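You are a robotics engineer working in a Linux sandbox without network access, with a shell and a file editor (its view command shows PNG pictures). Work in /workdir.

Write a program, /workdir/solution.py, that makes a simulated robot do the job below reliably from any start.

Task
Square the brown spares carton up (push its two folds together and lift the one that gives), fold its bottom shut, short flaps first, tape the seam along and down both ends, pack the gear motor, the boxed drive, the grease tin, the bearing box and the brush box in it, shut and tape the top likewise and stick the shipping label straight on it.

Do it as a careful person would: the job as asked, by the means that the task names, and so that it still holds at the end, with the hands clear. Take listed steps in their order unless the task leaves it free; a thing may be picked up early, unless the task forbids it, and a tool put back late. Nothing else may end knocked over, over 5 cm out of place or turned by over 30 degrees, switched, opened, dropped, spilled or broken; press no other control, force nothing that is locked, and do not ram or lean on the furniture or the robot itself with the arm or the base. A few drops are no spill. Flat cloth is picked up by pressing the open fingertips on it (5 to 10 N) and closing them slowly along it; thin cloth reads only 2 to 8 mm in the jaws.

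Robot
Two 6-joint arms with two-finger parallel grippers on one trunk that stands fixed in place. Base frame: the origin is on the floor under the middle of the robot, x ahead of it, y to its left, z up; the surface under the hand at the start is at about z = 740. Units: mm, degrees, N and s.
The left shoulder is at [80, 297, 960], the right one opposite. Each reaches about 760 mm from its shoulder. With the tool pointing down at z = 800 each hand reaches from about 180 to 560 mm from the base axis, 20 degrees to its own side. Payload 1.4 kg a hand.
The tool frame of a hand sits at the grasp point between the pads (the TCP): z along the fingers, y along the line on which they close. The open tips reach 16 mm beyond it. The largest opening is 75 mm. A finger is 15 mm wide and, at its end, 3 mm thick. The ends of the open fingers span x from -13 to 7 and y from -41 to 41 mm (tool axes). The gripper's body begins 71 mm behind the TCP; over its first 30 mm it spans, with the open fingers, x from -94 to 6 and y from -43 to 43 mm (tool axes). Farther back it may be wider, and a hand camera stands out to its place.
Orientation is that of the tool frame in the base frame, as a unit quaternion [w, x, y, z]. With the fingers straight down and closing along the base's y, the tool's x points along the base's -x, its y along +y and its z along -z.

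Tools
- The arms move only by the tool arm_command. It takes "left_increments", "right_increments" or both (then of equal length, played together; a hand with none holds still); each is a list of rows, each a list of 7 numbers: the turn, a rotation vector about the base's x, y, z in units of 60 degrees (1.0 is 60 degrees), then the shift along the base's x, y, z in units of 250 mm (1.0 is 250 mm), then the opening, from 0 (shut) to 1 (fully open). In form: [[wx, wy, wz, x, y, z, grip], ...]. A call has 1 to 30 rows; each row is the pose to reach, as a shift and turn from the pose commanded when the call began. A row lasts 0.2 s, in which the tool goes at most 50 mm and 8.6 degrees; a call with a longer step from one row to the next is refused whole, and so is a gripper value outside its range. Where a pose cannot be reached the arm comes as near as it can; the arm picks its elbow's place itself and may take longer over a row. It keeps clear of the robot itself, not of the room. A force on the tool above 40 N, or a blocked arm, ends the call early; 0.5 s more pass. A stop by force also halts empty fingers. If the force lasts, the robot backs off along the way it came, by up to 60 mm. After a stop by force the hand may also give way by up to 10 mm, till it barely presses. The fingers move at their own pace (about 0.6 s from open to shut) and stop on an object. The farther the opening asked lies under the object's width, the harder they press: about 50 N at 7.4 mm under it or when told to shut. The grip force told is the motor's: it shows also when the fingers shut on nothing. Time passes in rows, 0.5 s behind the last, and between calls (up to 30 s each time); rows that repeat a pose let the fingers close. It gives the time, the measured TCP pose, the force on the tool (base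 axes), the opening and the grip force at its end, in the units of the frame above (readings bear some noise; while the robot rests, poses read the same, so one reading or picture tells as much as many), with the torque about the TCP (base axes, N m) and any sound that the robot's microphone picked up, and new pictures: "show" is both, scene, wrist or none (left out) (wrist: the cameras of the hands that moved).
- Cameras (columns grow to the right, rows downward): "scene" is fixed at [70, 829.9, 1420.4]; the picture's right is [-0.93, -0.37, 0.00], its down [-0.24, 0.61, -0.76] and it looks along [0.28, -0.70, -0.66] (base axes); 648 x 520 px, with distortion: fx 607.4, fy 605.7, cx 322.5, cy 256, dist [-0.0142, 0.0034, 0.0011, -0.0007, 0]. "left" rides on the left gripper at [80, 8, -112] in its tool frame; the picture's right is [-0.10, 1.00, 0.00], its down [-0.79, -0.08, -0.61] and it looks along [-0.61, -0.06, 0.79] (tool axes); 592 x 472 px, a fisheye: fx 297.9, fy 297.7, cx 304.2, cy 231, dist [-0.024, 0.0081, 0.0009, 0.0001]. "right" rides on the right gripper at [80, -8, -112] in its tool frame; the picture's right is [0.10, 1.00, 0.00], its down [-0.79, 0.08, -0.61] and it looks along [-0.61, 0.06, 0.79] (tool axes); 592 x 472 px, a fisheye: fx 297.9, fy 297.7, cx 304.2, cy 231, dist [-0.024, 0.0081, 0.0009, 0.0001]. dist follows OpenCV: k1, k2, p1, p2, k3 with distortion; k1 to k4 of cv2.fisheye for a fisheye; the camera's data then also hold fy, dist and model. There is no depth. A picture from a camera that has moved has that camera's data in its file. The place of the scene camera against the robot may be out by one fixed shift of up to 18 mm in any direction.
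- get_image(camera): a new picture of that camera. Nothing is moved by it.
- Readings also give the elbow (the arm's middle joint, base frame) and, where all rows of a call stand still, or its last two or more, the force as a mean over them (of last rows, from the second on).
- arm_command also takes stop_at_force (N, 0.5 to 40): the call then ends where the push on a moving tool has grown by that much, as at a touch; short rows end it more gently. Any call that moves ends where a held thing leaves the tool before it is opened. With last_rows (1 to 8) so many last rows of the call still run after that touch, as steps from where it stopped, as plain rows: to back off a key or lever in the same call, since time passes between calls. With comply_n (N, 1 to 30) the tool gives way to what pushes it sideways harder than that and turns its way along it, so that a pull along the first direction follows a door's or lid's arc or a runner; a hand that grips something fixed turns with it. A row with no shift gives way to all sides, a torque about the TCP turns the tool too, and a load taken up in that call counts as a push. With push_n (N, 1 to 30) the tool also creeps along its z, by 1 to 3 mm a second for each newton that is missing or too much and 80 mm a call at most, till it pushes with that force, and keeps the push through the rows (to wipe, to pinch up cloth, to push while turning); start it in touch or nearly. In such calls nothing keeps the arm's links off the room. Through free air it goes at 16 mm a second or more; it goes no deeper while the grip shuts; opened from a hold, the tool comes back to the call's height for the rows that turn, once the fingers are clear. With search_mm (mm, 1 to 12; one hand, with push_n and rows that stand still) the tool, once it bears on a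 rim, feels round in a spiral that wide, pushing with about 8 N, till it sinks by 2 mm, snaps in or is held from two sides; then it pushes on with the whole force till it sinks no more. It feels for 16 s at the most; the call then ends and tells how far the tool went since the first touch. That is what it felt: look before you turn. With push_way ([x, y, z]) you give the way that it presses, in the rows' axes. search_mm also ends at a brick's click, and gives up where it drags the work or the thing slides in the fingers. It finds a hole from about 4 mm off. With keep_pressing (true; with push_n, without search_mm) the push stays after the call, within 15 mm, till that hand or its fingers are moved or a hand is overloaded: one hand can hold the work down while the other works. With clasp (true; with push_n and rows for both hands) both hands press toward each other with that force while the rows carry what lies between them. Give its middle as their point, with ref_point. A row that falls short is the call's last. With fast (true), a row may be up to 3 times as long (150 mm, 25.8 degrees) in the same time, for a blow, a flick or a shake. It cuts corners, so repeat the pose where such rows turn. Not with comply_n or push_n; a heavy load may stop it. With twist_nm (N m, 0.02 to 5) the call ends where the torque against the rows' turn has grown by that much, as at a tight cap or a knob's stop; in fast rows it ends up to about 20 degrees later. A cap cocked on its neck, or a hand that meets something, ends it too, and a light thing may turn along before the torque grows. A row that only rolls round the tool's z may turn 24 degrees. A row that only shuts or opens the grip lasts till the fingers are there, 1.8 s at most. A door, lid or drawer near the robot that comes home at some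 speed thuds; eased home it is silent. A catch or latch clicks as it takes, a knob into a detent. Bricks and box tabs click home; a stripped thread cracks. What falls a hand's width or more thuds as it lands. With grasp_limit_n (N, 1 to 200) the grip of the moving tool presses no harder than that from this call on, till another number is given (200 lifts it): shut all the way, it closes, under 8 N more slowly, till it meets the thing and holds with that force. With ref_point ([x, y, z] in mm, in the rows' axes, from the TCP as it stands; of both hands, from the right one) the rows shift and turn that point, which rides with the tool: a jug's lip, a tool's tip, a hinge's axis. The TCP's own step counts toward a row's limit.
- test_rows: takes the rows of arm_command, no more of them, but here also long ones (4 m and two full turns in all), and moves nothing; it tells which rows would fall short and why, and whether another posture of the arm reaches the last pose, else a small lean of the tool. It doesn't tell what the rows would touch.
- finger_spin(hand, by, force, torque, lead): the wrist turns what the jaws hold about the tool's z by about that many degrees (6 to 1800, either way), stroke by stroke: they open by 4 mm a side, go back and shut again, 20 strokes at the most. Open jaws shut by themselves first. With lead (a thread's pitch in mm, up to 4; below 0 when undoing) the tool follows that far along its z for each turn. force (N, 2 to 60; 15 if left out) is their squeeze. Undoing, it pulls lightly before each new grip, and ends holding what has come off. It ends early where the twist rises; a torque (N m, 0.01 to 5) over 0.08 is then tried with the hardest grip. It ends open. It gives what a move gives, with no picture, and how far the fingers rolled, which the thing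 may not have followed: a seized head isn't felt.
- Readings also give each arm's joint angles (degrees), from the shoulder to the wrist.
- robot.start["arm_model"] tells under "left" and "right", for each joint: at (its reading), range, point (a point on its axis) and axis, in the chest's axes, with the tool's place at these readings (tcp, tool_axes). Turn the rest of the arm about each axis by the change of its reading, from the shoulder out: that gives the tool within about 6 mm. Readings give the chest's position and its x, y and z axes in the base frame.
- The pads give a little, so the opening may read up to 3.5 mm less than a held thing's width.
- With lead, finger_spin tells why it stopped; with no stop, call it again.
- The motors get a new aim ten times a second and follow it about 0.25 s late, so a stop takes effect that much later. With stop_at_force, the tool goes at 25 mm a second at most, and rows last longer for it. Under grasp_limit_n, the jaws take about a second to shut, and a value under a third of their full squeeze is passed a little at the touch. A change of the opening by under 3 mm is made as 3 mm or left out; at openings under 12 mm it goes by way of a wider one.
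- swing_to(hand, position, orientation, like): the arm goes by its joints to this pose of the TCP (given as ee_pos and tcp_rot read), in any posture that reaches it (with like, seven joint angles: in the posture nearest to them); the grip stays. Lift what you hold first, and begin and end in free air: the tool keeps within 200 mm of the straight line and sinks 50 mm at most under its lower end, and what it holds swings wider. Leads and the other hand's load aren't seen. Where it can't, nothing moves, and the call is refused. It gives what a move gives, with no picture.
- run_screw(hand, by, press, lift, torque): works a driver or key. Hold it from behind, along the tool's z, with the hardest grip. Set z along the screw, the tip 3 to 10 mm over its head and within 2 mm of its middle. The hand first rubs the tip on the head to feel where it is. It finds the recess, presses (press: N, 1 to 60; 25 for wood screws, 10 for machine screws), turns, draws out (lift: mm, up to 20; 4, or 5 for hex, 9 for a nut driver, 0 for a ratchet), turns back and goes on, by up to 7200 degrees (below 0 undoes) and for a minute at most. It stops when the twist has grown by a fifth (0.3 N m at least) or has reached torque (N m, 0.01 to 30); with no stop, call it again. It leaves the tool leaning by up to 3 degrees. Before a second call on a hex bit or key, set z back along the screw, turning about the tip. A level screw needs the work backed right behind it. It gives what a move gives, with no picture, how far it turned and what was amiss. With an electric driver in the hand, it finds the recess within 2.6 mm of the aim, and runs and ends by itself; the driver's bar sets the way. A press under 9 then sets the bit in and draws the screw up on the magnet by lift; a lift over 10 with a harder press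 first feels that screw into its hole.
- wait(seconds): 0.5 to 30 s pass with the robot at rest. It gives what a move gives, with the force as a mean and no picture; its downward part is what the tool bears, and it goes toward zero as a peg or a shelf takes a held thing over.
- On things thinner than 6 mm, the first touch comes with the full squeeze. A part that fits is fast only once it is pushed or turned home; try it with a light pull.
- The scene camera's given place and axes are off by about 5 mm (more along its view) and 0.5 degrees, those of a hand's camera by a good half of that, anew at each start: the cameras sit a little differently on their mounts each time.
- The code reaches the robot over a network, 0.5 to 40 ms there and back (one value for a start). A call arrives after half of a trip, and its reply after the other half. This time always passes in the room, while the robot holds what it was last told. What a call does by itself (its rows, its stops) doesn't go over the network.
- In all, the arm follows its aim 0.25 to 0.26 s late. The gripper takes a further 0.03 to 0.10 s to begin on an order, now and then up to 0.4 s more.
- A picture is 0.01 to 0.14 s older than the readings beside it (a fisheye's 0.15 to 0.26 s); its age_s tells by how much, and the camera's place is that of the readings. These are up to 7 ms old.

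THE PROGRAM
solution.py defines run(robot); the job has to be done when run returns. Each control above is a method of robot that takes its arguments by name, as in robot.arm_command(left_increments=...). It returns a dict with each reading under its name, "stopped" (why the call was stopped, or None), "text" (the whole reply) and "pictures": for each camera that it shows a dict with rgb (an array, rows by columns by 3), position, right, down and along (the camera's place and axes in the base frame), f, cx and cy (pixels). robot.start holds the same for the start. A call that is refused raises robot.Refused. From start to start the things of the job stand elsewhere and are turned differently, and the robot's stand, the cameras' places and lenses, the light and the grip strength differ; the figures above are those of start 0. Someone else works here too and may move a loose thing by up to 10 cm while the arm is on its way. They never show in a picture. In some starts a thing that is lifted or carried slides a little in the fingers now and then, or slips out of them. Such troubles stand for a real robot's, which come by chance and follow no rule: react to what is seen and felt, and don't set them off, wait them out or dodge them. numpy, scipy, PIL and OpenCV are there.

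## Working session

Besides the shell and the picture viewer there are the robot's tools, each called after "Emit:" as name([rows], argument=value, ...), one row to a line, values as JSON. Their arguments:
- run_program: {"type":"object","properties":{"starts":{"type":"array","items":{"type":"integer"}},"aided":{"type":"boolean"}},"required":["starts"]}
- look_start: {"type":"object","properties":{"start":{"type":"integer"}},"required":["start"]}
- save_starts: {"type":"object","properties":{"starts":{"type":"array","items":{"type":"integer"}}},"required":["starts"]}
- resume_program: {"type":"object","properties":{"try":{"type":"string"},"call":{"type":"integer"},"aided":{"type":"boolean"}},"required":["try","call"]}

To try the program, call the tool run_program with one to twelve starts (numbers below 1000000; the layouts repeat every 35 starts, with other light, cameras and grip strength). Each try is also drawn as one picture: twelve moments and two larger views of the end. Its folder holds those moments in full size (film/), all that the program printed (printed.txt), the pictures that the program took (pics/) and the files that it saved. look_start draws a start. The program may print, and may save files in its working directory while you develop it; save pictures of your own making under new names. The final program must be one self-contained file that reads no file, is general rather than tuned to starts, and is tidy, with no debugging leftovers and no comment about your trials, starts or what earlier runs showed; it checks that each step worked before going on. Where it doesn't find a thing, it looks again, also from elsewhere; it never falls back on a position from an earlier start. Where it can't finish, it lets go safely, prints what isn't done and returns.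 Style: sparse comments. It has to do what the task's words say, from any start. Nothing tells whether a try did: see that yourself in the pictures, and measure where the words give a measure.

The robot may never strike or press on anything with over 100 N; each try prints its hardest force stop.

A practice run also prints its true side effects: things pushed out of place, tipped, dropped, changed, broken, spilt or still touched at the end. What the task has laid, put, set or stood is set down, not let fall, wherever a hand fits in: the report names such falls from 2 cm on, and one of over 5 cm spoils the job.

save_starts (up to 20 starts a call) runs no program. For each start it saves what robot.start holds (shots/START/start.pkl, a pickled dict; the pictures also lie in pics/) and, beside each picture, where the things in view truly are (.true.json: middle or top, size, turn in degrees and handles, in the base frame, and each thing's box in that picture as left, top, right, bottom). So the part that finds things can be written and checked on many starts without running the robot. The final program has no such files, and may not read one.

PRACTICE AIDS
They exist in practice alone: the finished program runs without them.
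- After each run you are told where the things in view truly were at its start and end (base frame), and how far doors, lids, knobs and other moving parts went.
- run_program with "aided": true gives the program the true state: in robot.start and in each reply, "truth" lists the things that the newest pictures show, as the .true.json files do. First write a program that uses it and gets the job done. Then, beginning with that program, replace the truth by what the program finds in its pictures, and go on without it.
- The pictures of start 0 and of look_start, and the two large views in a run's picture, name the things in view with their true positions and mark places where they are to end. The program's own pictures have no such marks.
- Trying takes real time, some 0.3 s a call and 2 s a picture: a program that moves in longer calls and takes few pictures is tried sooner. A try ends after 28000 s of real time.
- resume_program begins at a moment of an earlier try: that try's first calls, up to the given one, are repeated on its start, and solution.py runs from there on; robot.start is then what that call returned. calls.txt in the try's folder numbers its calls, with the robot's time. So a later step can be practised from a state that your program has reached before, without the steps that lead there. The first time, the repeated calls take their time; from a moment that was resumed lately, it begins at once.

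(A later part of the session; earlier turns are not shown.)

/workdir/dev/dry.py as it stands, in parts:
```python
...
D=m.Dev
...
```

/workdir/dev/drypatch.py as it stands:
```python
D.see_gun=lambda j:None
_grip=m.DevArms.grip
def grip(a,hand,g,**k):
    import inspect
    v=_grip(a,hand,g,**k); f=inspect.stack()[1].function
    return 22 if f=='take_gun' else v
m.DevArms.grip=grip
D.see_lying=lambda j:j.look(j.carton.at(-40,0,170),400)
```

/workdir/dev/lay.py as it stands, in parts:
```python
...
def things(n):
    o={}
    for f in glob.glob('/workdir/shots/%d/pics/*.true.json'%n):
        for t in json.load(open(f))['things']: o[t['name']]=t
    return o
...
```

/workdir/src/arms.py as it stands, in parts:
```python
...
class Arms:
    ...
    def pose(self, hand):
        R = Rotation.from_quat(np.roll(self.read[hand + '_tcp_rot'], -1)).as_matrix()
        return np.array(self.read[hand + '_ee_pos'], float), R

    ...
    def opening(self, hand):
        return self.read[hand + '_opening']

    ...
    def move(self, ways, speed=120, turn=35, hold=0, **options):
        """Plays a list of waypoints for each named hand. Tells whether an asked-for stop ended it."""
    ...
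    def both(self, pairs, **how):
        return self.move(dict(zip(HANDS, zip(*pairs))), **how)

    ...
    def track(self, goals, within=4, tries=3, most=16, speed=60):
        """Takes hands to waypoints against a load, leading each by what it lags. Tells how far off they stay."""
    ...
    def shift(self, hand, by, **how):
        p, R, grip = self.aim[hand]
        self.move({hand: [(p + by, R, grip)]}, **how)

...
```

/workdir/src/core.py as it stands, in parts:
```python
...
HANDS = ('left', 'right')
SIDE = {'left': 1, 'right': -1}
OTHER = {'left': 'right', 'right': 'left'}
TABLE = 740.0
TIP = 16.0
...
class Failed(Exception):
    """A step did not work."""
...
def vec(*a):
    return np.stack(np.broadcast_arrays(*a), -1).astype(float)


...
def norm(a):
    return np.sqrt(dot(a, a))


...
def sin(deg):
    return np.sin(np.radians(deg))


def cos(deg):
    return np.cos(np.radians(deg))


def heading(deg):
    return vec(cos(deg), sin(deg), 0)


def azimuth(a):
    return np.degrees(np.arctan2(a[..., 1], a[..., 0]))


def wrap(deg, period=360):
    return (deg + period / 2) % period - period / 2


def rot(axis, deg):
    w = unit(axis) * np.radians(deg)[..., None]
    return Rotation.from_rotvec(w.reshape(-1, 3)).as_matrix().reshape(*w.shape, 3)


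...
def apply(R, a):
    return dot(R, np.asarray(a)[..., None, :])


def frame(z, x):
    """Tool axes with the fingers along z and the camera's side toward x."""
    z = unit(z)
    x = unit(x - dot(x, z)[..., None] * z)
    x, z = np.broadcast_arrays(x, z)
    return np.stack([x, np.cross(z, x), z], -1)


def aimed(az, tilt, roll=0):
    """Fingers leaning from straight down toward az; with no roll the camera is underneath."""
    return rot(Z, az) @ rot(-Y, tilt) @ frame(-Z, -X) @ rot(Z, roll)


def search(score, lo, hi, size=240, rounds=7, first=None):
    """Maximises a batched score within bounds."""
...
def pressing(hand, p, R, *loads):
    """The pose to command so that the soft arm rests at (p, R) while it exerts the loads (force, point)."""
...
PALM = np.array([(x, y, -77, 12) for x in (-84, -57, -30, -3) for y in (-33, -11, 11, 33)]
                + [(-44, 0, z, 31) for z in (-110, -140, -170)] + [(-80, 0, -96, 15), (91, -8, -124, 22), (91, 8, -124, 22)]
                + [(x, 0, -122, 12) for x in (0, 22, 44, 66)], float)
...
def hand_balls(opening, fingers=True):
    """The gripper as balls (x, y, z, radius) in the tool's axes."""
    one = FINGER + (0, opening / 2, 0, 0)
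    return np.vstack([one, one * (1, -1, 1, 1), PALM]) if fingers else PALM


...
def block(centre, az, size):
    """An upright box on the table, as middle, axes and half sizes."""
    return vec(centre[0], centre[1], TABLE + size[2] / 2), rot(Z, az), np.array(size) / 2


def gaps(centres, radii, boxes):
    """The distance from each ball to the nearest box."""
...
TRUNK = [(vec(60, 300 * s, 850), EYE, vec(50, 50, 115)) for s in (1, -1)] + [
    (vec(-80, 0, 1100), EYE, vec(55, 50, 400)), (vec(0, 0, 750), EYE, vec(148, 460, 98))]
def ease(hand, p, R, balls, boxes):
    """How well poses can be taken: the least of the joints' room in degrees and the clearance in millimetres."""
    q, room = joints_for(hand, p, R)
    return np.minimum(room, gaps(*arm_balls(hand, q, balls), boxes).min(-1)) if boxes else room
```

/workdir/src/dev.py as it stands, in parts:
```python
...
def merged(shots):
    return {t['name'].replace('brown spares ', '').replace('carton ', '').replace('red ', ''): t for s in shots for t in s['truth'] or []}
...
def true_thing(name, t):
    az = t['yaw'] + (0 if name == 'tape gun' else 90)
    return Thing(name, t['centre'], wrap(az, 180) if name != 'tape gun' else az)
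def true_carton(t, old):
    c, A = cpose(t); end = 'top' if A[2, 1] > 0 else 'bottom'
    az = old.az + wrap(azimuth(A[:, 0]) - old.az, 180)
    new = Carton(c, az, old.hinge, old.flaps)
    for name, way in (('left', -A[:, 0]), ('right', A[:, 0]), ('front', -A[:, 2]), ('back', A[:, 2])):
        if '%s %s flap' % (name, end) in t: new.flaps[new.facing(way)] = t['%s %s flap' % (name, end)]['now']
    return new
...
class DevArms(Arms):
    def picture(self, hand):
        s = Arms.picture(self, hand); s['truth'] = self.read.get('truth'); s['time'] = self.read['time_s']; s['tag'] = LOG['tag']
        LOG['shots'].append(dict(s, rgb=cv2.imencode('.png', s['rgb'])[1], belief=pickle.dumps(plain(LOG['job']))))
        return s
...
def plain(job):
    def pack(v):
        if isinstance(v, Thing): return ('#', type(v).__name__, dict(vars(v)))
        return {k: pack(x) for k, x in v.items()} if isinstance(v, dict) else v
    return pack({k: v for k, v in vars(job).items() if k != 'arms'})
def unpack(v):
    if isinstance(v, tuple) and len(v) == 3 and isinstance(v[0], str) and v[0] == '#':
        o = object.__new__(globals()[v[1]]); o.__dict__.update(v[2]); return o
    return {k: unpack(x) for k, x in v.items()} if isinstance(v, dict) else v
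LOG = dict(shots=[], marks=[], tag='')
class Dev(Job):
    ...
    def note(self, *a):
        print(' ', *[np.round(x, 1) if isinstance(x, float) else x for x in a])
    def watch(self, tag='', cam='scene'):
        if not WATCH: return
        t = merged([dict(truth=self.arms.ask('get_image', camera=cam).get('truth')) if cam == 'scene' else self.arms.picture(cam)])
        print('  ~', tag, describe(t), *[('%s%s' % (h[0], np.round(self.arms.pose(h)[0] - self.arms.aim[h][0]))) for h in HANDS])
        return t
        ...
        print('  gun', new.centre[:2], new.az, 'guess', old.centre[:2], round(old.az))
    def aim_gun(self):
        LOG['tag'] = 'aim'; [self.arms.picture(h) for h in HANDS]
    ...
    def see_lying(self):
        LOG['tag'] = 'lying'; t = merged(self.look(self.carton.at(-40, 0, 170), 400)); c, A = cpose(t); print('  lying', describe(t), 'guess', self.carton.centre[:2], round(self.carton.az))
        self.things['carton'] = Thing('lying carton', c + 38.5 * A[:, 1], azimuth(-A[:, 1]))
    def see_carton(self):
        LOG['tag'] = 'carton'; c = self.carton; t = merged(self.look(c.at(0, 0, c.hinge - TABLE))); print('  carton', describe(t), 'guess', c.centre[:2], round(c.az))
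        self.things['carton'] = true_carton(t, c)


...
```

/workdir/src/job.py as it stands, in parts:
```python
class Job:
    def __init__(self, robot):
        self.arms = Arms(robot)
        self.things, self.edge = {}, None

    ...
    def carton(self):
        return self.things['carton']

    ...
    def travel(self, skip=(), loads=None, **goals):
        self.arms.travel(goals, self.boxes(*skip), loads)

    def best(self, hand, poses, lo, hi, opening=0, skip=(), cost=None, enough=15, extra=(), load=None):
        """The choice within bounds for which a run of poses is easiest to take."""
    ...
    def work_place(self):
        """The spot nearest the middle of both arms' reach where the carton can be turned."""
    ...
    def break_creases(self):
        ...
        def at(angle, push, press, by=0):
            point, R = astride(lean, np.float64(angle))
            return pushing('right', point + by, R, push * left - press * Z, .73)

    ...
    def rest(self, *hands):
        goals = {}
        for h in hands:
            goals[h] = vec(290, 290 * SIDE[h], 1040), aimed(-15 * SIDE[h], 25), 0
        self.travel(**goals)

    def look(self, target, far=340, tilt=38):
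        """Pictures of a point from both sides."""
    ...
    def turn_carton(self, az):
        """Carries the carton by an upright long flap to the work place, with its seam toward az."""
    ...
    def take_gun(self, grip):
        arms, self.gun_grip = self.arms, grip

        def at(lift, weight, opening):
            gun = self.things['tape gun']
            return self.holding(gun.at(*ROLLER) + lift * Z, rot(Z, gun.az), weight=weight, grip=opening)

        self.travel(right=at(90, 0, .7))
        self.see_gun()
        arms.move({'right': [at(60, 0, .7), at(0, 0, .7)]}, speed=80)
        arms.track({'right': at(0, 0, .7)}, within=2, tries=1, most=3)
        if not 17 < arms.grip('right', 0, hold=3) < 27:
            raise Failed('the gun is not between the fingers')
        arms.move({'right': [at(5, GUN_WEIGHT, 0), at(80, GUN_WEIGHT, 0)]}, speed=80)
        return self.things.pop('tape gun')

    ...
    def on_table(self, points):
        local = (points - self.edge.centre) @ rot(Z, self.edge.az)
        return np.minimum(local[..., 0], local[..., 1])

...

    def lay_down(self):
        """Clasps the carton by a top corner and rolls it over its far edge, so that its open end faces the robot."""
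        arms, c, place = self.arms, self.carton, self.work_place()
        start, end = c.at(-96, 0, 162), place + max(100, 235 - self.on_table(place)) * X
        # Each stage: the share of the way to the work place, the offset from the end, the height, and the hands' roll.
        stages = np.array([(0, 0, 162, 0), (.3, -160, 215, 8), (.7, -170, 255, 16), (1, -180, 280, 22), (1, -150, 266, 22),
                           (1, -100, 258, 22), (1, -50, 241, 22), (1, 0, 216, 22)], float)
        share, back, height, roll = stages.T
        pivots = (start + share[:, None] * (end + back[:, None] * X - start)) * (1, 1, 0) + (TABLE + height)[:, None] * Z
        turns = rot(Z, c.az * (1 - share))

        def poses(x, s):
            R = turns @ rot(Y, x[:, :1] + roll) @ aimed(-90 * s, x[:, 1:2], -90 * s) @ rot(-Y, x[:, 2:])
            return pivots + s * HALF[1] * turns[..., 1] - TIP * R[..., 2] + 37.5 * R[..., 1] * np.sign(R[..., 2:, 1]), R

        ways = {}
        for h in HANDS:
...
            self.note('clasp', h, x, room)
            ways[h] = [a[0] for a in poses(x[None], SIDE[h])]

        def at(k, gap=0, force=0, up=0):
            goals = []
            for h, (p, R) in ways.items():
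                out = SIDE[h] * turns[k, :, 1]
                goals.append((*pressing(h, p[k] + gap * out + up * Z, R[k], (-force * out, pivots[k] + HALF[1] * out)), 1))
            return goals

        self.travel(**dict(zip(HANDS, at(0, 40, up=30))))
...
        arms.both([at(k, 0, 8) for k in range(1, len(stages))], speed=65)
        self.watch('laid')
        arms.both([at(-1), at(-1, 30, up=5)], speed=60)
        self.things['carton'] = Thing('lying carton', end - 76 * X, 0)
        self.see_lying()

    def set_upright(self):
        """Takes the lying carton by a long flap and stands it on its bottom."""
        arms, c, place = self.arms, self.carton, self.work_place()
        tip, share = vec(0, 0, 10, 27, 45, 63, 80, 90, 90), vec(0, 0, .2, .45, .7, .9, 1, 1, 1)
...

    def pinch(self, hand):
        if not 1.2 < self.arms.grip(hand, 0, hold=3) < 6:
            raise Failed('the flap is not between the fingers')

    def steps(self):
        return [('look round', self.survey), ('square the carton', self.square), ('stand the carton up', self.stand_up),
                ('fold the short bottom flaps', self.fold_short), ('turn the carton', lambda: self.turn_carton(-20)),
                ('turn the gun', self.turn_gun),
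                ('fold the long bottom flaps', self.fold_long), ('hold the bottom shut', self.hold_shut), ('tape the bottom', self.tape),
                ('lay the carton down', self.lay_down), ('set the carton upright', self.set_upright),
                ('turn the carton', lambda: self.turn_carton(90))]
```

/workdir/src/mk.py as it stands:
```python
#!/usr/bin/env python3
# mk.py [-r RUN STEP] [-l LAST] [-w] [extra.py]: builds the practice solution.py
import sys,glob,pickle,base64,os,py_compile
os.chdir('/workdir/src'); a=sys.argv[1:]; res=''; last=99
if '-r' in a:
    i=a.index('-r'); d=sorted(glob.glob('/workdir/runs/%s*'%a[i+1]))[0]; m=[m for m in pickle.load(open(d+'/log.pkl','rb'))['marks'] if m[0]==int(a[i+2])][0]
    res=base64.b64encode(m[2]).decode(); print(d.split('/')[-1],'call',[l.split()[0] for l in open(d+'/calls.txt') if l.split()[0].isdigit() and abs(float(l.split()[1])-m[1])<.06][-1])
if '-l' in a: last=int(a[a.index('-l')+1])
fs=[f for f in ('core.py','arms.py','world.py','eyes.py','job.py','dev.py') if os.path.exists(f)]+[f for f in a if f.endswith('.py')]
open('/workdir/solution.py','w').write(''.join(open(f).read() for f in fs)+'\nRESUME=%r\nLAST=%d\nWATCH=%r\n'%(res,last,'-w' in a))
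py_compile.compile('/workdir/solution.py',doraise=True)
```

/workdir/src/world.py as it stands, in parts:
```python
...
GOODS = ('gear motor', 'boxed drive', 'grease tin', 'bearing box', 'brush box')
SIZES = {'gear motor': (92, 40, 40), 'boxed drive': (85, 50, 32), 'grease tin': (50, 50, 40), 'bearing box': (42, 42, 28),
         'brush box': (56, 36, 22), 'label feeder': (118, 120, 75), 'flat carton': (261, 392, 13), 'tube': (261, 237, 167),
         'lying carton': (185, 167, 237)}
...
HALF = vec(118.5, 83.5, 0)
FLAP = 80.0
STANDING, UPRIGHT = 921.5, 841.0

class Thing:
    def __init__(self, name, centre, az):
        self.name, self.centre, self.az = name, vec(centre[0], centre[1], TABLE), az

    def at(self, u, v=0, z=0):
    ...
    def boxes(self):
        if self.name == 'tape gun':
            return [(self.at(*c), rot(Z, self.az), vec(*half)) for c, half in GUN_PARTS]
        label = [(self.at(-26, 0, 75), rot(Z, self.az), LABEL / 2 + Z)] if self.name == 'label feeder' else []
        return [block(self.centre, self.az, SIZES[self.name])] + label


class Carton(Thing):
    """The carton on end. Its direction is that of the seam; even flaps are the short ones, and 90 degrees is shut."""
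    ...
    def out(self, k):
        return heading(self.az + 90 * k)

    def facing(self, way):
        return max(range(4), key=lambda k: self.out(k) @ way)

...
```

```bash
cd /workdir/src; python - <<'E'
s=open('job.py').read()
a=s.index('    def lay_down'); b=s.index("    def pinch(")
s=s[:a]+'''    def lay_down(self):
        """Clasps the carton by a top corner and rolls it over its far edge, so that its open end faces the robot."""
        arms, c, place = self.arms, self.carton, self.work_place()
        u, v = c.out(0), c.out(1)
        start, end = c.at(-96), place + 100 * u + max(0, 140 - self.on_table(place)) * X
        # Each stage: the share of the way, the distance short of the end, the height, and the hands' roll.
        share, back, height, roll = np.array([(0, 0, 162, 0), (.3, 160, 215, 8), (.7, 170, 255, 16), (1, 180, 280, 22), (1, 150, 266, 22),
                                              (1, 100, 258, 22), (1, 50, 241, 22), (1, 0, 216, 22)], float).T
        pivots = start + share[:, None] * (end - back[:, None] * u - start) + height[:, None] * Z

        def poses(x, s):
            """The pad of the lower finger meets the wall with its edge, which holds and yet lets the carton swing."""
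            R = rot(v, x[:, :1] + roll) @ aimed(c.az - 90 * s, x[:, 1:2], -90 * s) @ rot(-Y, x[:, 2:])
            return pivots + s * HALF[1] * v - TIP * R[..., 2] + 37.5 * R[..., 1] * np.sign(R[..., 2:, 1]), R

        ways = {}
        for h in HANDS:
            x, room = self.best(h, lambda x: poses(x, SIDE[h]), (-60, 30, -10), (10, 34, 15), 75, ['carton'],
                                lambda x: np.abs(x - (-30, 32, 4)) @ (.1, .2, .2))
            self.note('clasp', h, x, room)
            ways[SIDE[h]] = h, *(a[0] for a in poses(x[None], SIDE[h]))

        def at(k, gap=0, force=0, up=0):
            return [(*pressing(h, p[k] + gap * s * v + up * Z, R[k], (-force * s * v, pivots[k] + HALF[1] * s * v)), 1) for s, (h, p, R) in ways.items()]

        self.travel(**dict(zip(HANDS, at(0, 40, up=30))))
        arms.both([at(0, 15), at(0), at(0, 0, 8)], speed=50)
        arms.both([at(k, 0, 8) for k in range(1, len(pivots))], speed=65)
        self.watch('laid')
        arms.both([at(-1), at(-1, 30, up=5)], speed=60)
        self.things['carton'] = Thing('lying carton', end - 74 * u, c.az)
        self.see_lying()

    def set_upright(self):
        """Takes the lying carton by a long flap and stands it on its bottom."""
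        arms, c, place = self.arms, self.carton, self.work_place()
        tip, share = vec(0, 0, 10, 27, 45, 63, 80, 90, 90), vec(0, 0, .2, .45, .7, .9, 1, 1, 1)
        height = 118.5 * cos(tip) + 92.5 * sin(tip) + vec(0, *[16] * 7, 0)
        centres = c.centre + share[:, None] * (place - c.centre) + height[:, None] * Z
        roof = [(c.at(0, 0, 235), rot(Z, c.az), vec(92.5, 83.5, 2))]
        boxes, options = TRUNK + self.boxes('carton'), []
        for hand in HANDS:
            def poses(x):
                A = rot(Z, c.az + share * (SIDE[hand] * x[:, 2:] - c.az)) @ rot(Y, tip)
                p, R = centres + apply(A, vec(-76, 81.7 * SIDE[hand], x[:, 1:2])), A @ aimed(0, x[:, :1])
                return np.hstack([p, p[:, (0, -1)] - 50 * R[..., 2][:, (0, -1)]]), np.hstack([R, R[:, (0, -1)]])

            def score(x):
                p, R = poses(x)
                room = np.minimum(ease(hand, p, R, hand_balls(45), boxes).min(-1), ease(hand, p[:, 0], R[:, 0], hand_balls(45), roof))
                return np.minimum(room, 15) - np.abs(x - (65, 0, 50)) @ (.1, .05, .02)

            x, room = search(score, (45, -40, 0), (90, 65, 90), size=120)
            options.append((room, hand, *(a[0] for a in poses(x[None])), SIDE[hand] * x[2], x))
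        self.note('upright', [(round(o[0]), o[1][0], o[5]) for o in options])
        _, hand, p, R, az = max(options, key=lambda option: option[0])[:5]
        self.rest(OTHER[hand])
        self.travel(**{hand: (p[-2], R[-2], .6)})
        arms.move({hand: [(p[0], R[0], .6)]}, speed=70)
        self.pinch(hand)
        arms.move({hand: [(a, b, 0) for a, b in zip(p[1:-3], R[1:-3])]}, speed=80, turn=28)
        self.watch('hanging')
        arms.move({hand: [(p[-3], R[-3], 0)]}, speed=30)
        self.things['carton'] = Carton(place, az, UPRIGHT)
        arms.grip(hand, .5)
        arms.move({hand: [(p[-1], R[-1], .5)]})
        self.see_carton()

'''+s[b:]
open('job.py','w').write(s)
E
./mk.py; cd ../dev; python dry.py 5 9 2>&1 | grep -v '^\[\|opened\|folded\|held\|fork\|park' | sed 's/np.float64//g' | tail -40; cd ../src; ./mk.py -w -r 061 9
```

```text
== start 5
  stand {'left': (array([40.3,  0. ]), (15.038097040147054)), 'right': (array([40.2,  0.1]), (14.999751536263112))}
  turn 12.7 left 160.0
  clasp left [-42.7  32.    4. ] 15.2
  clasp right [-30.   32.    4.1] 31.9
  upright [(12, 'l', array([ 50.5, -37.6,  52.3])), (-1, 'r', array([73.3, 54.7, 51.5]))]
  turn 14.1 left 90.0
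  sim 279 s, cpu 10 s
== start 9
MISSING ['label feeder']
  stand {'left': (array([55.,  0.]), (-7.162955649999221)), 'right': (array([55., -0.]), (-12.65279249480255))}
  turn 12.4 left 160.0
  clasp left [-60.   32.    9.9] 15.0
  clasp right [-38.5  32.1   4. ] 15.1
  upright [(9, 'l', array([ 53. , -40. ,  66.3])), (7, 'r', array([ 59.2, -40. ,  57.5]))]
  turn 14.1 left 90.0
  !! REACH ('stand the carton up', 'left') 0 [530.  26. 932.] [ 19.  65.  24.  77.  39. -59.]
  sim 283 s, cpu 11 s
061_start5 call 130
```

Emit:
resume_program(try="061_start5", call=130, aided=true)

```text
start 5: the program ran to its end; ended at 270 s after 13 calls; force stops 0; side effects: none; picture: runs/070_start5/film.png
truly, at the start (base frame, mm): brown spares carton middle [385.0, 80.0, 742.0], turned -90.0 degrees; gear motor middle [311.0, -405.0, 760.0], turned -94.0 degrees; brown spares carton inside top [340.0, 80.0, 823.0], turned -90.0 degrees; boxed drive middle [587.0, 87.0, 756.0], turned -173.0 degrees; grease tin middle [374.0, -472.0, 760.0], turned 178.0 degrees; bearing box middle [252.0, 440.0, 754.0], turned -60.0 degrees; brush box middle [502.0, 400.0, 751.0], turned -91.0 degrees; shipping label middle [505.0, 295.0, 815.0], turned -90.0 degrees; label feeder middle [531.0, 295.0, 777.0], turned -90.0 degrees; brown spares carton left wall middle [385.0, 115.0, 748.0], turned to 2.0 degrees (shut 90.0, open 0.0); red tape gun middle [409.0, -296.0, 769.0], turned 10.0 degrees; brown spares carton left bottom flap middle [298.0, 115.0, 748.0], turned to 0.0 degrees (shut 90.0, open 0.0); brown spares carton left top flap middle [472.0, 115.0, 748.0], turned to 0.0 degrees (shut 90.0, open 0.0); brown spares carton front bottom flap middle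 [294.0, 80.0, 742.0], turned to 0.0 degrees (shut 90.0, open 0.0); brown spares carton front top flap middle [476.0, 80.0, 742.0], turned to 0.0 degrees (shut 90.0, open 0.0); brown spares carton right bottom flap middle [298.0, -115.0, 745.0], turned to -0.0 degrees (shut 90.0, open 0.0)
truly, at the end (base frame, mm): brown spares carton middle [414.0, -122.0, 859.0], turned -95.0 degrees; gear motor middle [311.0, -405.0, 760.0], turned -94.0 degrees; boxed drive middle [587.0, 87.0, 756.0], turned -173.0 degrees; grease tin middle [374.0, -472.0, 760.0], turned 178.0 degrees; bearing box middle [252.0, 440.0, 754.0], turned -60.0 degrees; brush box middle [502.0, 400.0, 751.0], turned -91.0 degrees; shipping label middle [505.0, 295.0, 815.0], turned -90.0 degrees; brown spares carton back top flap middle [337.0, 49.0, 859.0], turned to 0.8 degrees (shut 90.0, open 0.0); brown spares carton back wall middle [428.0, 41.0, 859.0], turned to 89.4 degrees (shut 90.0, open 0.0); brown spares carton right top flap middle [334.0, -34.0, 742.0], turned to 1.0 degrees (shut 90.0, open 0.0); brown spares carton back bottom flap middle [475.0, -4.0, 859.0], turned to 90.3 degrees (shut 90.0, open 0.0); brown spares carton right wall middle [421.0, -42.0, 742.0], turned to 90.6 degrees (shut 90.0, open 0.0); brown spares carton right bottom flap middle [467.0, -46.0, 782.0], turned to 90.0 degrees (shut 90.0, open 0.0); brown spares carton left top flap middle [334.0, -31.0, 975.0], turned to 0.0 degrees (shut 90.0, open 0.0); brown spares carton left bottom flap middle [468.0, -43.0, 935.0], turned to 90.0 degrees (shut 90.0, open 0.0); brown spares carton left wall middle [421.0, -39.0, 975.0], turned to 90.6 degrees (shut 90.0, open 0.0)
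truly, parts that move: brown spares carton left wall turns from 90 (shut) to 0 (open) degrees: 2 at the start, 2 to 90.6 on the way, 90.6 at the end; brown spares carton left bottom flap turns from 90 (shut) to 0 (open) degrees: 0 at the start, 0 to 90 on the way, 90 at the end; brown spares carton left top flap turns from 90 (shut) to 0 (open) degrees: 0 at the start, 0 to 0 on the way, 0 at the end; brown spares carton front bottom flap turns from 90 (shut) to 0 (open) degrees: 0 at the start, 0 to 90.3 on the way, 90.3 at the end; brown spares carton front top flap turns from 90 (shut) to 0 (open) degrees: 0 at the start, 0 to 1.3 on the way, 1 at the end; brown spares carton right bottom flap turns from 90 (shut) to 0 (open) degrees: -0 at the start, -0 to 90 on the way, 90 at the end; brown spares carton back bottom flap turns from 90 (shut) to 0 (open) degrees: 90.3 at the start, 90.3 to 90.3 on the way, 90.3 at the end; brown spares carton back wall turns from 90 (shut) to 0 (open) degrees: 89.4 at the start, 89.4 to 89.4 on the way, 89.4 at the end
[9] lay the carton down t=237
  clasp left [-43.1  32.    4. ] 15.0
  clasp right [-30.   32.    4.1] 32.4
  ~ laid c[440. -22. 861.] az-22 tip93 lean-0 w[90.6] bb=90 fb=90 lb=90 rb=90 l[25. 33. -8.] r[-14. -27. -17.]
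  lying c[433. -19. 859.] az-22 tip90 lean-0 w[90.6] bb=90 fb=90 lb=90 rb=90 guess [409.3  -9.3] -21
[10] set the carton upright t=258
  upright [(11, 'l', array([ 47.4, -39.5,  52. ])), (-3, 'r', array([69.2, 57.1, 50.4]))]
FAILED the flap is not between the fingers ['set_upright:888', 'pinch:899']
```

```bash
cd /workdir/src; python - <<'E'
s=open('job.py').read()
s=s.replace("""                room = np.minimum(ease(hand, p, R, hand_balls(45), boxes).min(-1), ease(hand, p[:, 0], R[:, 0], hand_balls(45), roof))
                return np.minimum(room, 15) - np.abs(x - (65, 0, 50)) @ (.1, .05, .02)

            x, room = search(score, (45, -40, 0), (90, 65, 90), size=120)""",
"""                rooms = [ease(hand, p, R, hand_balls(45), boxes).min(-1), ease(hand, p[:, 0], R[:, 0], hand_balls(45), roof),
                         ease(hand, p[:, 0], R[:, 0], PALM, c.boxes())]
                return np.minimum(np.min(rooms, 0), 15) - np.abs(x - (75, 20, 50)) @ (.05, .02, .02)

            x, room = search(score, (60, -40, 0), (95, 70, 90), size=120)""")
open('job.py','w').write(s)
E
./mk.py; cd ../dev; python dry.py 5 9 2>&1 | grep -v '^\[\|opened\|folded\|held\|fork\|park' | sed 's/np.float64//g' | tail -40; cd ../src; ./mk.py -w -r 070 10
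```

```text
== start 5
  stand {'left': (array([40.3,  0. ]), (15.038097040147054)), 'right': (array([40.2,  0.1]), (14.999751536263112))}
  turn 12.7 left 160.0
  clasp left [-42.7  32.    4. ] 15.2
  clasp right [-30.   32.    4.1] 31.9
  upright [(8, 'l', array([66.8,  1.9, 51.1])), (2, 'r', array([73.3, 55. , 47.5]))]
  turn 14.1 left 90.0
  sim 278 s, cpu 10 s
== start 9
MISSING ['label feeder']
  stand {'left': (array([55.,  0.]), (-7.162955649999221)), 'right': (array([55., -0.]), (-12.65279249480255))}
  turn 12.4 left 160.0
  clasp left [-60.   32.    9.9] 15.0
  clasp right [-38.5  32.1   4. ] 15.1
  upright [(7, 'l', array([ 67.1, -40. ,  56.4])), (7, 'r', array([ 66.4, -40. ,  55.7]))]
  turn 13.7 right 90.0
  !! REACH ('stand the carton up', 'left') 0 [530.  26. 932.] [ 19.  65.  24.  77.  39. -59.]
  sim 282 s, cpu 9 s
070_start5 call 139
```

Emit:
resume_program(try="070_start5", call=139, aided=true)

```text
start 5: the program ran to its end; ended at 306 s after 24 calls; force stops 0; side effects: none; picture: runs/071_start5/film.png
truly, at the start (base frame, mm): brown spares carton middle [385.0, 80.0, 742.0], turned -90.0 degrees; gear motor middle [311.0, -405.0, 760.0], turned -94.0 degrees; brown spares carton inside top [340.0, 80.0, 823.0], turned -90.0 degrees; boxed drive middle [587.0, 87.0, 756.0], turned -173.0 degrees; grease tin middle [374.0, -472.0, 760.0], turned 178.0 degrees; bearing box middle [252.0, 440.0, 754.0], turned -60.0 degrees; brush box middle [502.0, 400.0, 751.0], turned -91.0 degrees; shipping label middle [505.0, 295.0, 815.0], turned -90.0 degrees; label feeder middle [531.0, 295.0, 777.0], turned -90.0 degrees; brown spares carton left wall middle [385.0, 115.0, 748.0], turned to 2.0 degrees (shut 90.0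, open 0.0); red tape gun middle [409.0, -296.0, 769.0], turned 10.0 degrees; brown spares carton left bottom flap middle [298.0, 115.0, 748.0], turned to 0.0 degrees (shut 90.0, open 0.0); brown spares carton left top flap middle [472.0, 115.0, 748.0], turned to 0.0 degrees (shut 90.0, open 0.0); brown spares carton front bottom flap middle [294.0, 80.0, 742.0], turned to 0.0 degrees (shut 90.0, open 0.0); brown spares carton front top flap middle [476.0, 80.0, 742.0], turned to 0.0 degrees (shut 90.0, open 0.0); brown spares carton right bottom flap middle [298.0, -115.0, 745.0], turned to -0.0 degrees (shut 90.0, open 0.0)
truly, at the end (base frame, mm): brown spares carton middle [464.0, -1.0, 792.0], turned -90.0 degrees; gear motor middle [311.0, -405.0, 760.0], turned -94.0 degrees; brown spares carton inside top [382.0, -1.0, 748.0], turned -90.0 degrees; boxed drive middle [587.0, 87.0, 756.0], turned -173.0 degrees; grease tin middle [374.0, -472.0, 760.0], turned 178.0 degrees; bearing box middle [252.0, 440.0, 754.0], turned -60.0 degrees; brush box middle [502.0, 400.0, 751.0], turned -91.0 degrees; shipping label middle [505.0, 295.0, 815.0], turned -90.0 degrees; brown spares carton right top flap middle [381.0, -116.0, 880.0], turned to 1.2 degrees (shut 90.0, open 0.0); brown spares carton back top flap middle [301.0, 2.0, 884.0], turned to 0.5 degrees (shut 90.0, open 0.0); brown spares carton left top flap middle [383.0, 118.0, 880.0], turned to -0.8 degrees (shut 90.0, open 0.0); brown spares carton front top flap middle [463.0, -1.0, 884.0], turned to 0.9 degrees (shut 90.0, open 0.0); brown spares carton right wall middle [381.0, -117.0, 792.0], turned to 90.6 degrees (shut 90.0, open 0.0); brown spares carton back wall middle [300.0, 2.0, 792.0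], turned to 89.4 degrees (shut 90.0, open 0.0); brown spares carton left wall middle [383.0, 117.0, 792.0], turned to 90.6 degrees (shut 90.0, open 0.0); brown spares carton right bottom flap middle [382.0, -76.0, 746.0], turned to 89.9 degrees (shut 90.0, open 0.0)
truly, parts that move: brown spares carton left wall turns from 90 (shut) to 0 (open) degrees: 2 at the start, 2 to 90.6 on the way, 90.6 at the end; brown spares carton left bottom flap turns from 90 (shut) to 0 (open) degrees: 0 at the start, 0 to 90 on the way, 90 at the end; brown spares carton left top flap turns from 90 (shut) to 0 (open) degrees: 0 at the start, -0.8 to 7.1 on the way, -0.8 at the end; brown spares carton front bottom flap turns from 90 (shut) to 0 (open) degrees: 0 at the start, 0 to 90.3 on the way, 90.2 at the end; brown spares carton front top flap turns from 90 (shut) to 0 (open) degrees: 0 at the start, 0 to 1.3 on the way, 0.9 at the end; brown spares carton right bottom flap turns from 90 (shut) to 0 (open) degrees: -0 at the start, -0 to 90 on the way, 89.9 at the end; brown spares carton back bottom flap turns from 90 (shut) to 0 (open) degrees: 90.3 at the start, 90.2 to 90.3 on the way, 90.2 at the end; brown spares carton back wall turns from 90 (shut) to 0 (open) degrees: 89.4 at the start, 89.4 to 89.4 on the way, 89.4 at the end
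[10] set the carton upright t=258
  upright [(4, 'l', array([75.2, 53.7, 49.5])), (-1, 'r', array([69.3, 57. , 47.6]))]
  ~ hanging c[380.   6. 799.] az49 tip177 lean3 w[90.6] bb=90 bt=-2 lb=90 l[-2.  2. -2.] r[-1.  1.  0.]
  carton c[382.   1. 792.] az49 tip180 lean0 w[90.6] bb=90 guess [385.  -0.] 49
[11] turn the carton t=284
  turn 14.0 left 90.0
  carton c[382.   0. 792.] az89 tip180 lean-0 w[90.6] rb=89 guess [385.  -0.] 90
```

```bash
cd /workdir/src; python - <<'E'
s=open('job.py').read()
new='''    # Packing

    def grasp(self, thing, turn, lean, offset=0):
        """The tool's pose on one of the goods, in the thing's own axes."""
        R = aimed(turn, lean)
        return heading(turn) * np.asarray(offset)[..., None] + max(8, SIZES[thing.name][2] - 22) * Z - TIP * R[..., 2], R

    def grasp_room(self, hand, thing, p, R, opening):
        A = rot(Z, thing.az)
        p, R = thing.centre + apply(A, p), A @ R
        hover = p - 70 * R[..., 2]
        return ease(hand, np.stack([p, hover]), np.stack([R, R]), hand_balls(opening), TRUNK + self.boxes(thing.name)).min(0)

    def grasp_options(self, thing):
        """The hands, the turns of the tool against the thing, and the widths to be spanned."""
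        length, width, _ = SIZES[thing.name]
        for hand in HANDS:
            way = thing.centre - vec(60, 300 * SIDE[hand], TABLE)
            if SIDE[hand] * thing.centre[1] > -60:
                turns = azimuth(way) - thing.az + vec(-80, -40, 0, 40, 80) if thing.name == 'grease tin' else vec(0, 90, 180, 270)
                for turn in turns:
                    span = length if turn % 180 else width
                    if span < 60 and abs(wrap(thing.az + turn - azimuth(way))) < 118:
                        yield hand, turn, span

    def plan_packing(self, thing):
        """The best grasp and way into the carton, and the room that they leave."""
        c, size = self.carton, vec(*SIZES[thing.name])
        far = c.out(c.facing(X))
        left = np.cross(Z, far)
        slot = c.centre + SLOTS[thing.name][0] * far + SLOTS[thing.name][1] * left
        packed = [box for other in self.packed for box in other.boxes()]
        corners = np.array(list(product((-.5, .5), (-.5, .5), (0, 1)))) * size
        height = vec(0, 25, 60, 100, 140, 175, 215)[:, None]
        plans = []
        for hand, turn, span in self.grasp_options(thing):
            outline = (corners @ rot(Z, turn).T if thing.name == 'grease tin' else corners)
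            play = max(0, size[0] + size[1] - span - 50) / 2

            def poses(x):
                lean, offset, ahead, aside, yaw, pitch, roll = x[:, :7].T
                p, R = self.grasp(thing, turn, lean, offset * play)
                A = rot(Z, azimuth(-SIDE[hand] * left) + yaw) @ rot(X, roll) @ rot(-Y, pitch) @ rot(Z, -turn)
                rim = outline @ np.swapaxes(A, 1, 2)
                foot = c.centre + ahead[:, None] * far + aside[:, None] * left + (FLOOR - TABLE - rim[..., 2].min(1, keepdims=True)) * Z
                way = height * (Z + x[:, None, 7:8] * far + x[:, None, 8:9] * left)
                return (p, R), (foot + apply(A, p))[:, None] + way, (A @ R)[:, None].repeat(len(height), 1), foot, A, (foot[:, None] + rim)[:, None] + way[:, :, None]

            def rooms(x):
                grasp, p, R, _, _, rim = poses(x)
                inside = ease(hand, p, R, hand_balls(span + 12), c.boxes() + packed).min(-1)
                edges = np.concatenate([rim, (rim + np.roll(rim, 2, 2)) / 2, (rim + np.roll(rim, 4, 2)) / 2], 2)
                walls = (HALF[:2] - 3.6 - np.abs((rim[:, :-2] - c.centre) @ rot(Z, c.az))[..., :2]).min((1, 2, 3))
                return self.grasp_room(hand, thing, *grasp, span + 18), np.minimum(inside, 3 + np.minimum(walls, gaps(edges, 0, packed).min((1, 2))))

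            def score(x):
                outside, inside = rooms(x)
                tilt = np.hypot(x[:, 5], x[:, 6])
                return (np.minimum(outside, 7) + np.minimum(inside, 11) - .12 * norm(poses(x)[3] - slot)
                        - .1 * tilt - np.maximum(tilt - 16, 0) - .05 * np.abs(x[:, 4]) - np.abs(x[:, 1]))

            x, value = search(score, (-25, -1, -55, -85, -15, -16, -16, -.3, -.4), (40, 1, 55, 85, 15, 16, 16, .3, .4), size=180, rounds=8)
            grasp, p, R, foot, A, _ = poses(x[None])
            plans.append(dict(value=value, hand=hand, span=span, grasp=(grasp[0][0], grasp[1][0]), way=list(zip(p[0], R[0])), x=x,
                              rooms=np.ravel(rooms(x[None])), place=Thing(thing.name, foot[0], azimuth(A[0, :, 0]), FLOOR)))
        return max(plans, key=lambda plan: plan['value'])

    def plan_relay(self, thing):
        """A grasp, and a free spot near the arm from which the thing can be taken with upright fingers."""
        plans = []
        for hand, turn, span in self.grasp_options(thing):
            x, room = search(lambda x: np.minimum(self.grasp_room(hand, thing, *self.grasp(thing, turn, x[:, 0]), span + 18), 10) - .05 * np.abs(x[:, 0]),
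                             [-15], [62], size=24, rounds=3)
            plans.append(dict(value=room, hand=hand, span=span, grasp=self.grasp(thing, turn, x[0])))
        plan = max(plans, key=lambda plan: plan['value'])
        hand, (p, R), boxes = plan['hand'], plan['grasp'], self.boxes(thing.name)
        base = vec(60, 300 * SIDE[hand], TABLE)

        def poses(x):
            spot, A = base + x[:, :1] * heading(x[:, 1]), rot(Z, x[:, 1] + x[:, 2] - azimuth(-R[:, 0]))
            return spot, spot + apply(A, p), A @ R

        def score(x):
            spot, p, R = poses(x)
            free = gaps(spot + 20 * Z, SIZES[thing.name][0] / 2, boxes)
            room = np.minimum(np.minimum(ease(hand, p, R, hand_balls(75), TRUNK + boxes), free - 15), self.on_table(spot) - 50)
            return np.minimum(room, 15) + .1 * np.minimum(gaps(spot + 90 * Z, 0, boxes), 120) - .1 * np.abs(x[:, 0] - 330) - .02 * np.abs(x[:, 2])

        x = search(score, (250, -70, -70), (520, 70, 70), size=120)[0]
        spot, p, Q = (a[0] for a in poses(x[None]))
        self.note('relay', plan['value'], x)
        return dict(plan, way=[(p, Q), (p + 30 * Z, Q), (p + 95 * Z, Q)], place=Thing(thing.name, spot, azimuth((Q @ R.T)[:, 0])))

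    def carry(self, name, plan):
        """Takes one of the goods and sets it down as planned. Tells whether it was still where the plan expects it."""
        arms, hand, span, planned = self.arms, plan['hand'], plan['span'], self.things[name]
        wide = min(1, (span + 22) / 75)

        def at(back, opening):
            thing, (p, R) = self.things[name], plan['grasp']
            A = rot(Z, planned.az + wrap(thing.az - planned.az, 90) * (name != 'grease tin'))
            return thing.centre + A @ (p - back * R[:, 2]), A @ R, opening

        self.travel(**{hand: at(75, wide)})
        self.see_thing(hand, name)
        if norm(self.things[name].centre - planned.centre) > 20:
            return False
        arms.move({hand: [at(40, wide), at(0, wide)]}, speed=70)
        arms.track({hand: at(0, wide)}, within=2, tries=1, most=3)
        if abs(arms.grip(hand, 0, hold=4, grasp_limit_n=SQUEEZE[name]) - span + 1.5) > 6:
            raise Failed('the %s is not between the fingers' % name)
        arms.shift(hand, 95 * Z, speed=90)
        self.note('lifted', arms.opening(hand), arms.pose(hand)[0] - arms.aim[hand][0])
        del self.things[name]
        size, (p, R) = vec(*SIZES[name]), plan['grasp']
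        load = np.column_stack([(np.array(list(product((-.3, .3), [0], [.5]))) * size - p) @ R, [size[1] * .6] * 2])
        self.travel(loads={hand: load}, **{hand: (*plan['way'][-1], 0)})
        arms.move({hand: [(p, R, 0) for p, R in plan['way'][-2:0:-1]]}, speed=80)
        arms.move({hand: [(*plan['way'][0], 0)]}, speed=35)
        self.note('down', arms.pose(hand)[0] - arms.aim[hand][0])
        free = (span + 12) / 75
        arms.grip(hand, free)
        arms.move({hand: [(p, R, free) for p, R in plan['way'][1:]]}, speed=90)
        self.things[name] = plan['place']
        return True

    def pack(self, name):
        relayed = False
        for _ in range(5):
            plan = self.plan_packing(self.things[name])
            self.note('plan', plan['hand'], plan['value'], plan['rooms'], plan['x'])
            relay = not relayed and (plan['value'] < 11 or plan['rooms'][0] < 3)
            if relay:
                plan = self.plan_relay(self.things[name])
            self.rest(OTHER[plan['hand']])
            if self.carry(name, plan):
                if not relay:
                    self.packed.append(self.things.pop(name))
                    return self.see_carton()
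                relayed = True
        raise Failed('the %s keeps moving' % name)

    def steps(self):'''
s=s.replace('    def steps(self):',new)
s=s.replace("('turn the carton', lambda: self.turn_carton(90))]","('turn the carton', lambda: self.turn_carton(90)),\n                *[('pack the ' + name, lambda name=name: self.pack(name)) for name in GOODS]]")
s=s.replace("self.things, self.edge = {}, None","self.things, self.edge, self.packed = {}, None, []")
s=s.replace("self.arms.grip(hand, 0, hold=3) < 6","self.arms.grip(hand, 0, hold=3, grasp_limit_n=200) < 6").replace("arms.grip('right', 0, hold=3) < 27","arms.grip('right', 0, hold=3, grasp_limit_n=200) < 27")
open('job.py','w').write(s)
s=open('world.py').read()
s=s.replace("""    def __init__(self, name, centre, az):
        self.name, self.centre, self.az = name, vec(centre[0], centre[1], TABLE), az
""","""    def __init__(self, name, centre, az, base=TABLE):
        self.name, self.centre, self.az = name, vec(centre[0], centre[1], base), az
""")
s=s.replace("return [block(self.centre, self.az, SIZES[self.name])] + label","size = vec(*SIZES[self.name])\n        return [(self.at(0, 0, size[2] / 2), rot(Z, self.az), size / 2)] + label")
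s=s.replace("STANDING, UPRIGHT = 921.5, 841.0","""STANDING, UPRIGHT, FLOOR = 921.5, 841.0, 747.0
# Where each of the goods is to lie, from the carton's middle: away from the robot, and to its left.
SLOTS = dict(zip(GOODS, ((55, -55), (50, 55), (-25, -65), (-25, 65), (-20, 0))))
SQUEEZE = dict(zip(GOODS, (30, 16, 22, 14, 12)))""")
open('world.py','w').write(s)
s=open('dev.py').read()
s=s.replace("    def aim_gun(self):","""    def see_thing(self, hand, name):
        LOG['tag'] = name; t = merged([self.arms.picture(hand)]); old = self.things[name]; new = self.things[name] = true_thing(name, t[name])
        new.az = old.az + wrap(new.az - old.az, 90)
        if norm(new.centre - old.centre) > 3: print('  thing', new.centre[:2], new.az, 'guess', old.centre[:2], round(old.az))
    def aim_gun(self):""")
s=s.replace("        self.things['carton'] = true_carton(t, c)","""        new = self.things['carton'] = true_carton(t, c)
        for k, g in enumerate(self.packed):
            if g.name in t and (k == len(self.packed) - 1 or len(self.packed) == 5):
                print('    ', g.name, np.round((vec(*t[g.name]['centre']) - new.centre) @ rot(Z, new.az - 90)), t[g.name]['yaw'], 'plan', np.round((g.centre - c.centre) @ rot(Z, c.az - 90))[:2], {k: v for k, v in t[g.name].items() if 'tilt' in k or 'lean' in k})""")
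s=s.replace("        return {k: pack(x) for k, x in v.items()} if isinstance(v, dict) else v","        if isinstance(v, list): return [pack(x) for x in v]\n        return {k: pack(x) for k, x in v.items()} if isinstance(v, dict) else v")
s=s.replace("    return {k: unpack(x) for k, x in v.items()} if isinstance(v, dict) else v","    if isinstance(v, list): return [unpack(x) for x in v]\n    return {k: unpack(x) for k, x in v.items()} if isinstance(v, dict) else v")
open('dev.py','w').write(s)
E
cat > ../dev/drypatch.py <<'E'
D.see_gun=lambda j:None
D.see_thing=lambda j,h,n:None
_grip=m.DevArms.grip
def grip(a,hand,g,**k):
    import inspect
    v=_grip(a,hand,g,**k); f=inspect.stack()[1]
    return 22 if f.function=='take_gun' else f.frame.f_locals['span'] if f.function=='carry' else v
m.DevArms.grip=grip
D.see_lying=lambda j:j.look(j.carton.at(-40,0,170),400)
if os.environ.get('FROM'):
    _steps=D.steps
    def steps(j):
        def jump(): j.things['carton']=m.Carton(j.work_place(),90,m.UPRIGHT); j.arms.travel({'left':(m.vec(290,290,1040),m.aimed(-15,25),0),'right':(m.vec(290,-290,1040),m.aimed(15,25),0)},[])
        s=_steps(j); return [s[0],('jump',jump),s[5]]+s[int(os.environ['FROM']):]
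    D.steps=steps
E
./mk.py; cd ../dev; FROM=12 python dry.py 5 0 2 2>&1 | grep -v '^\[\|opened\|folded\|held\|fork\|park\|lifted\|down' | sed 's/np.float64//g' | tail -60
```

```text
== start 5
  plan right 3.4 [9.3 6.3] [  9.2   0.4  19.1  -3.1  10.3 -10.2  -6.7  -0.1  -0.4]
  relay 9.9 [328.7  13.1  -0.6]
  plan right 5.5 [21.9  6.8] [ -3.5   0.9  32.9 -10.    9.4   2.   -8.2  -0.1  -0.3]
  plan left -12.8 [ 1.7 -4.9] [ 24.9  -1.  -12.1  48.5  -3.4  -6.4  -3.7   0.   -0.1]
  relay -3.7 [330.3  19.8  -2.4]
  plan left -0.9 [29.1 -2.9] [ 4.2  0.4 34.5 73.5  0.8  3.1 11.   0.1 -0. ]
  plan right 2.3 [33.4 -3.3] [ 16.7   0.3 -22.9 -66.1   0.2   0.1   0.5   0.3  -0.1]
  relay 10.0 [329.9 -30.6  -0.1]
  plan right 2.3 [33.  -3.3] [ 16.7   0.3 -22.9 -66.1   0.2   0.1   0.5   0.3  -0.1]
  plan left 2.0 [29.8 -3. ] [ -1.1  -0.4 -24.4  64.9   4.7   0.2   3.5   0.1  -0. ]
  relay 10.0 [330.   41.4   0.1]
  plan left 2.0 [36.9 -3. ] [ -1.1  -0.4 -24.4  64.9   4.7   0.2   3.5   0.1  -0. ]
  plan left -2.6 [22.5 -3.7] [  1.3  -0.9 -21.4 -27.4   6.6   9.5   3.5  -0.    0.1]
  relay 10.0 [330.   41.4   0.1]
  plan left 0.4 [40.6 -2.1] [ -8.8   0.2 -20.1 -12.7 -13.2  13.7   0.1  -0.    0.2]
  !! REACH ('pack the boxed drive', 'left') 0 [578. 128. 826.] [ 15.  73.  24.  74.  65. -66.]
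  !! REACH ('pack the brush box', 'left') 0 [367.  21. 992.] [ 46.  37.  51.  88.  86. -57.]
  sim 234 s, cpu 12 s
== start 0
  plan right 5.4 [10.3  7.2] [-4.2  0.7 27.7 -9.1 11.5  1.4 -9.1 -0.  -0.4]
  relay 10.0 [329.9   9.9   0.1]
  plan right 8.0 [18.1 10.8] [-12.3   0.1  29.5   2.9   2.3   8.8 -13.4  -0.1  -0.4]
  plan left -1.4 [30.4 -4.5] [ 5.9  0.6 38.3 69.7 -0.9  3.5  5.3 -0.  -0. ]
  relay 10.0 [330.1  46.9   0.6]
  plan left -1.4 [40.5 -4.5] [ 5.9  0.6 38.3 69.7 -0.9  3.5  5.3 -0.  -0. ]
  plan right 2.8 [38.3 -2.9] [  9.5   0.  -21.  -64.8  -1.   -1.4  -0.1   0.2  -0. ]
  relay 10.0 [330.  -13.3   0.3]
  plan right 2.8 [38.4 -2.9] [  9.5   0.  -21.  -64.8  -1.   -1.4  -0.1   0.2  -0. ]
  plan left -0.1 [ 7.1 -2.9] [-18.6  -0.7 -17.8  68.2   2.2  15.3   4.    0.2   0.2]
  relay 8.5 [330.   16.3  -0. ]
  plan left 1.9 [28.7 -3.4] [  9.1   0.  -32.2  67.1  -1.4  -1.7  -2.2  -0.   -0. ]
  plan left -0.7 [ 9.1 -4.9] [  6.8   0.3 -21.7  -4.   14.8  -4.5   2.3  -0.1   0. ]
  relay 9.7 [330.   57.5  -0. ]
  plan left 5.5 [30.3  1. ] [  5.9  -0.1 -23.1  -9.4  -1.1  -4.3   5.1   0.    0.3]
  !! REACH ('pack the grease tin', 'right') 0 [416. -74. 996.] [ 35.  38.  49.  88.  83. -54.]
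  sim 234 s, cpu 12 s
== start 2
MISSING ['label feeder']
  plan right -1.2 [20.2 -3.3] [ 20.6  -0.5  41.  -65.5  -6.5  -6.  -11.   -0.2   0.2]
  relay 10.0 [358.4   2.8  -0.8]
  plan right -1.6 [44.4 -4.9] [ 26.2   0.6  44.4 -56.2   8.7  -0.1  -8.3  -0.2  -0.1]
  plan left -0.5 [30.1 -3.8] [18.9  0.2 37.8 55.9  6.5  5.1  7.1 -0.2 -0. ]
  relay 9.9 [358.    0.4  -6.5]
  plan left -0.7 [20.  -2.9] [-10.5  -0.7  46.4  56.8  -7.6   5.5  14.6  -0.2   0.1]
  plan right 1.1 [12.1 -3.4] [ 21.4  -0.2 -20.1 -63.9  -1.8  -2.9  -6.4  -0.   -0.1]
  relay 9.6 [358.6   2.8  -0.4]
  plan right 0.7 [45.6 -3.2] [ 16.1  -0.4 -16.2 -72.9   1.   -2.   -6.9   0.   -0.1]
  plan left -0.8 [ 7.7 -3.6] [ 27.8  -0.3 -12.7  71.3  -4.4 -12.9   4.6  -0.1   0. ]
  relay 8.5 [358.1  -0.3   0.4]
  plan left 2.1 [16.9 -3. ] [ -1.5  -0.1 -20.5  59.7  -0.6   2.1  -3.1  -0.2   0. ]
  plan left 6.6 [38.5  3.2] [  5.5  -0.7 -14.2  -8.1  -0.1  -6.1   7.4   0.    0.3]
  relay 10.0 [358.1  -0.5   1.3]
  plan left 6.6 [39.7  3.2] [  5.5  -0.7 -14.2  -8.1  -0.1  -6.1   7.4   0.    0.3]
  !! REACH ('pack the grease tin', 'right') 0 [ 556. -283.  860.] [ 2. 69. 24. 81. 90.  0.]
  !! REACH ('pack the bearing box', 'left') 0 [569. 588. 857.] [-32.  70.  24.  60.  75. -29.]
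  sim 232 s, cpu 12 s
```

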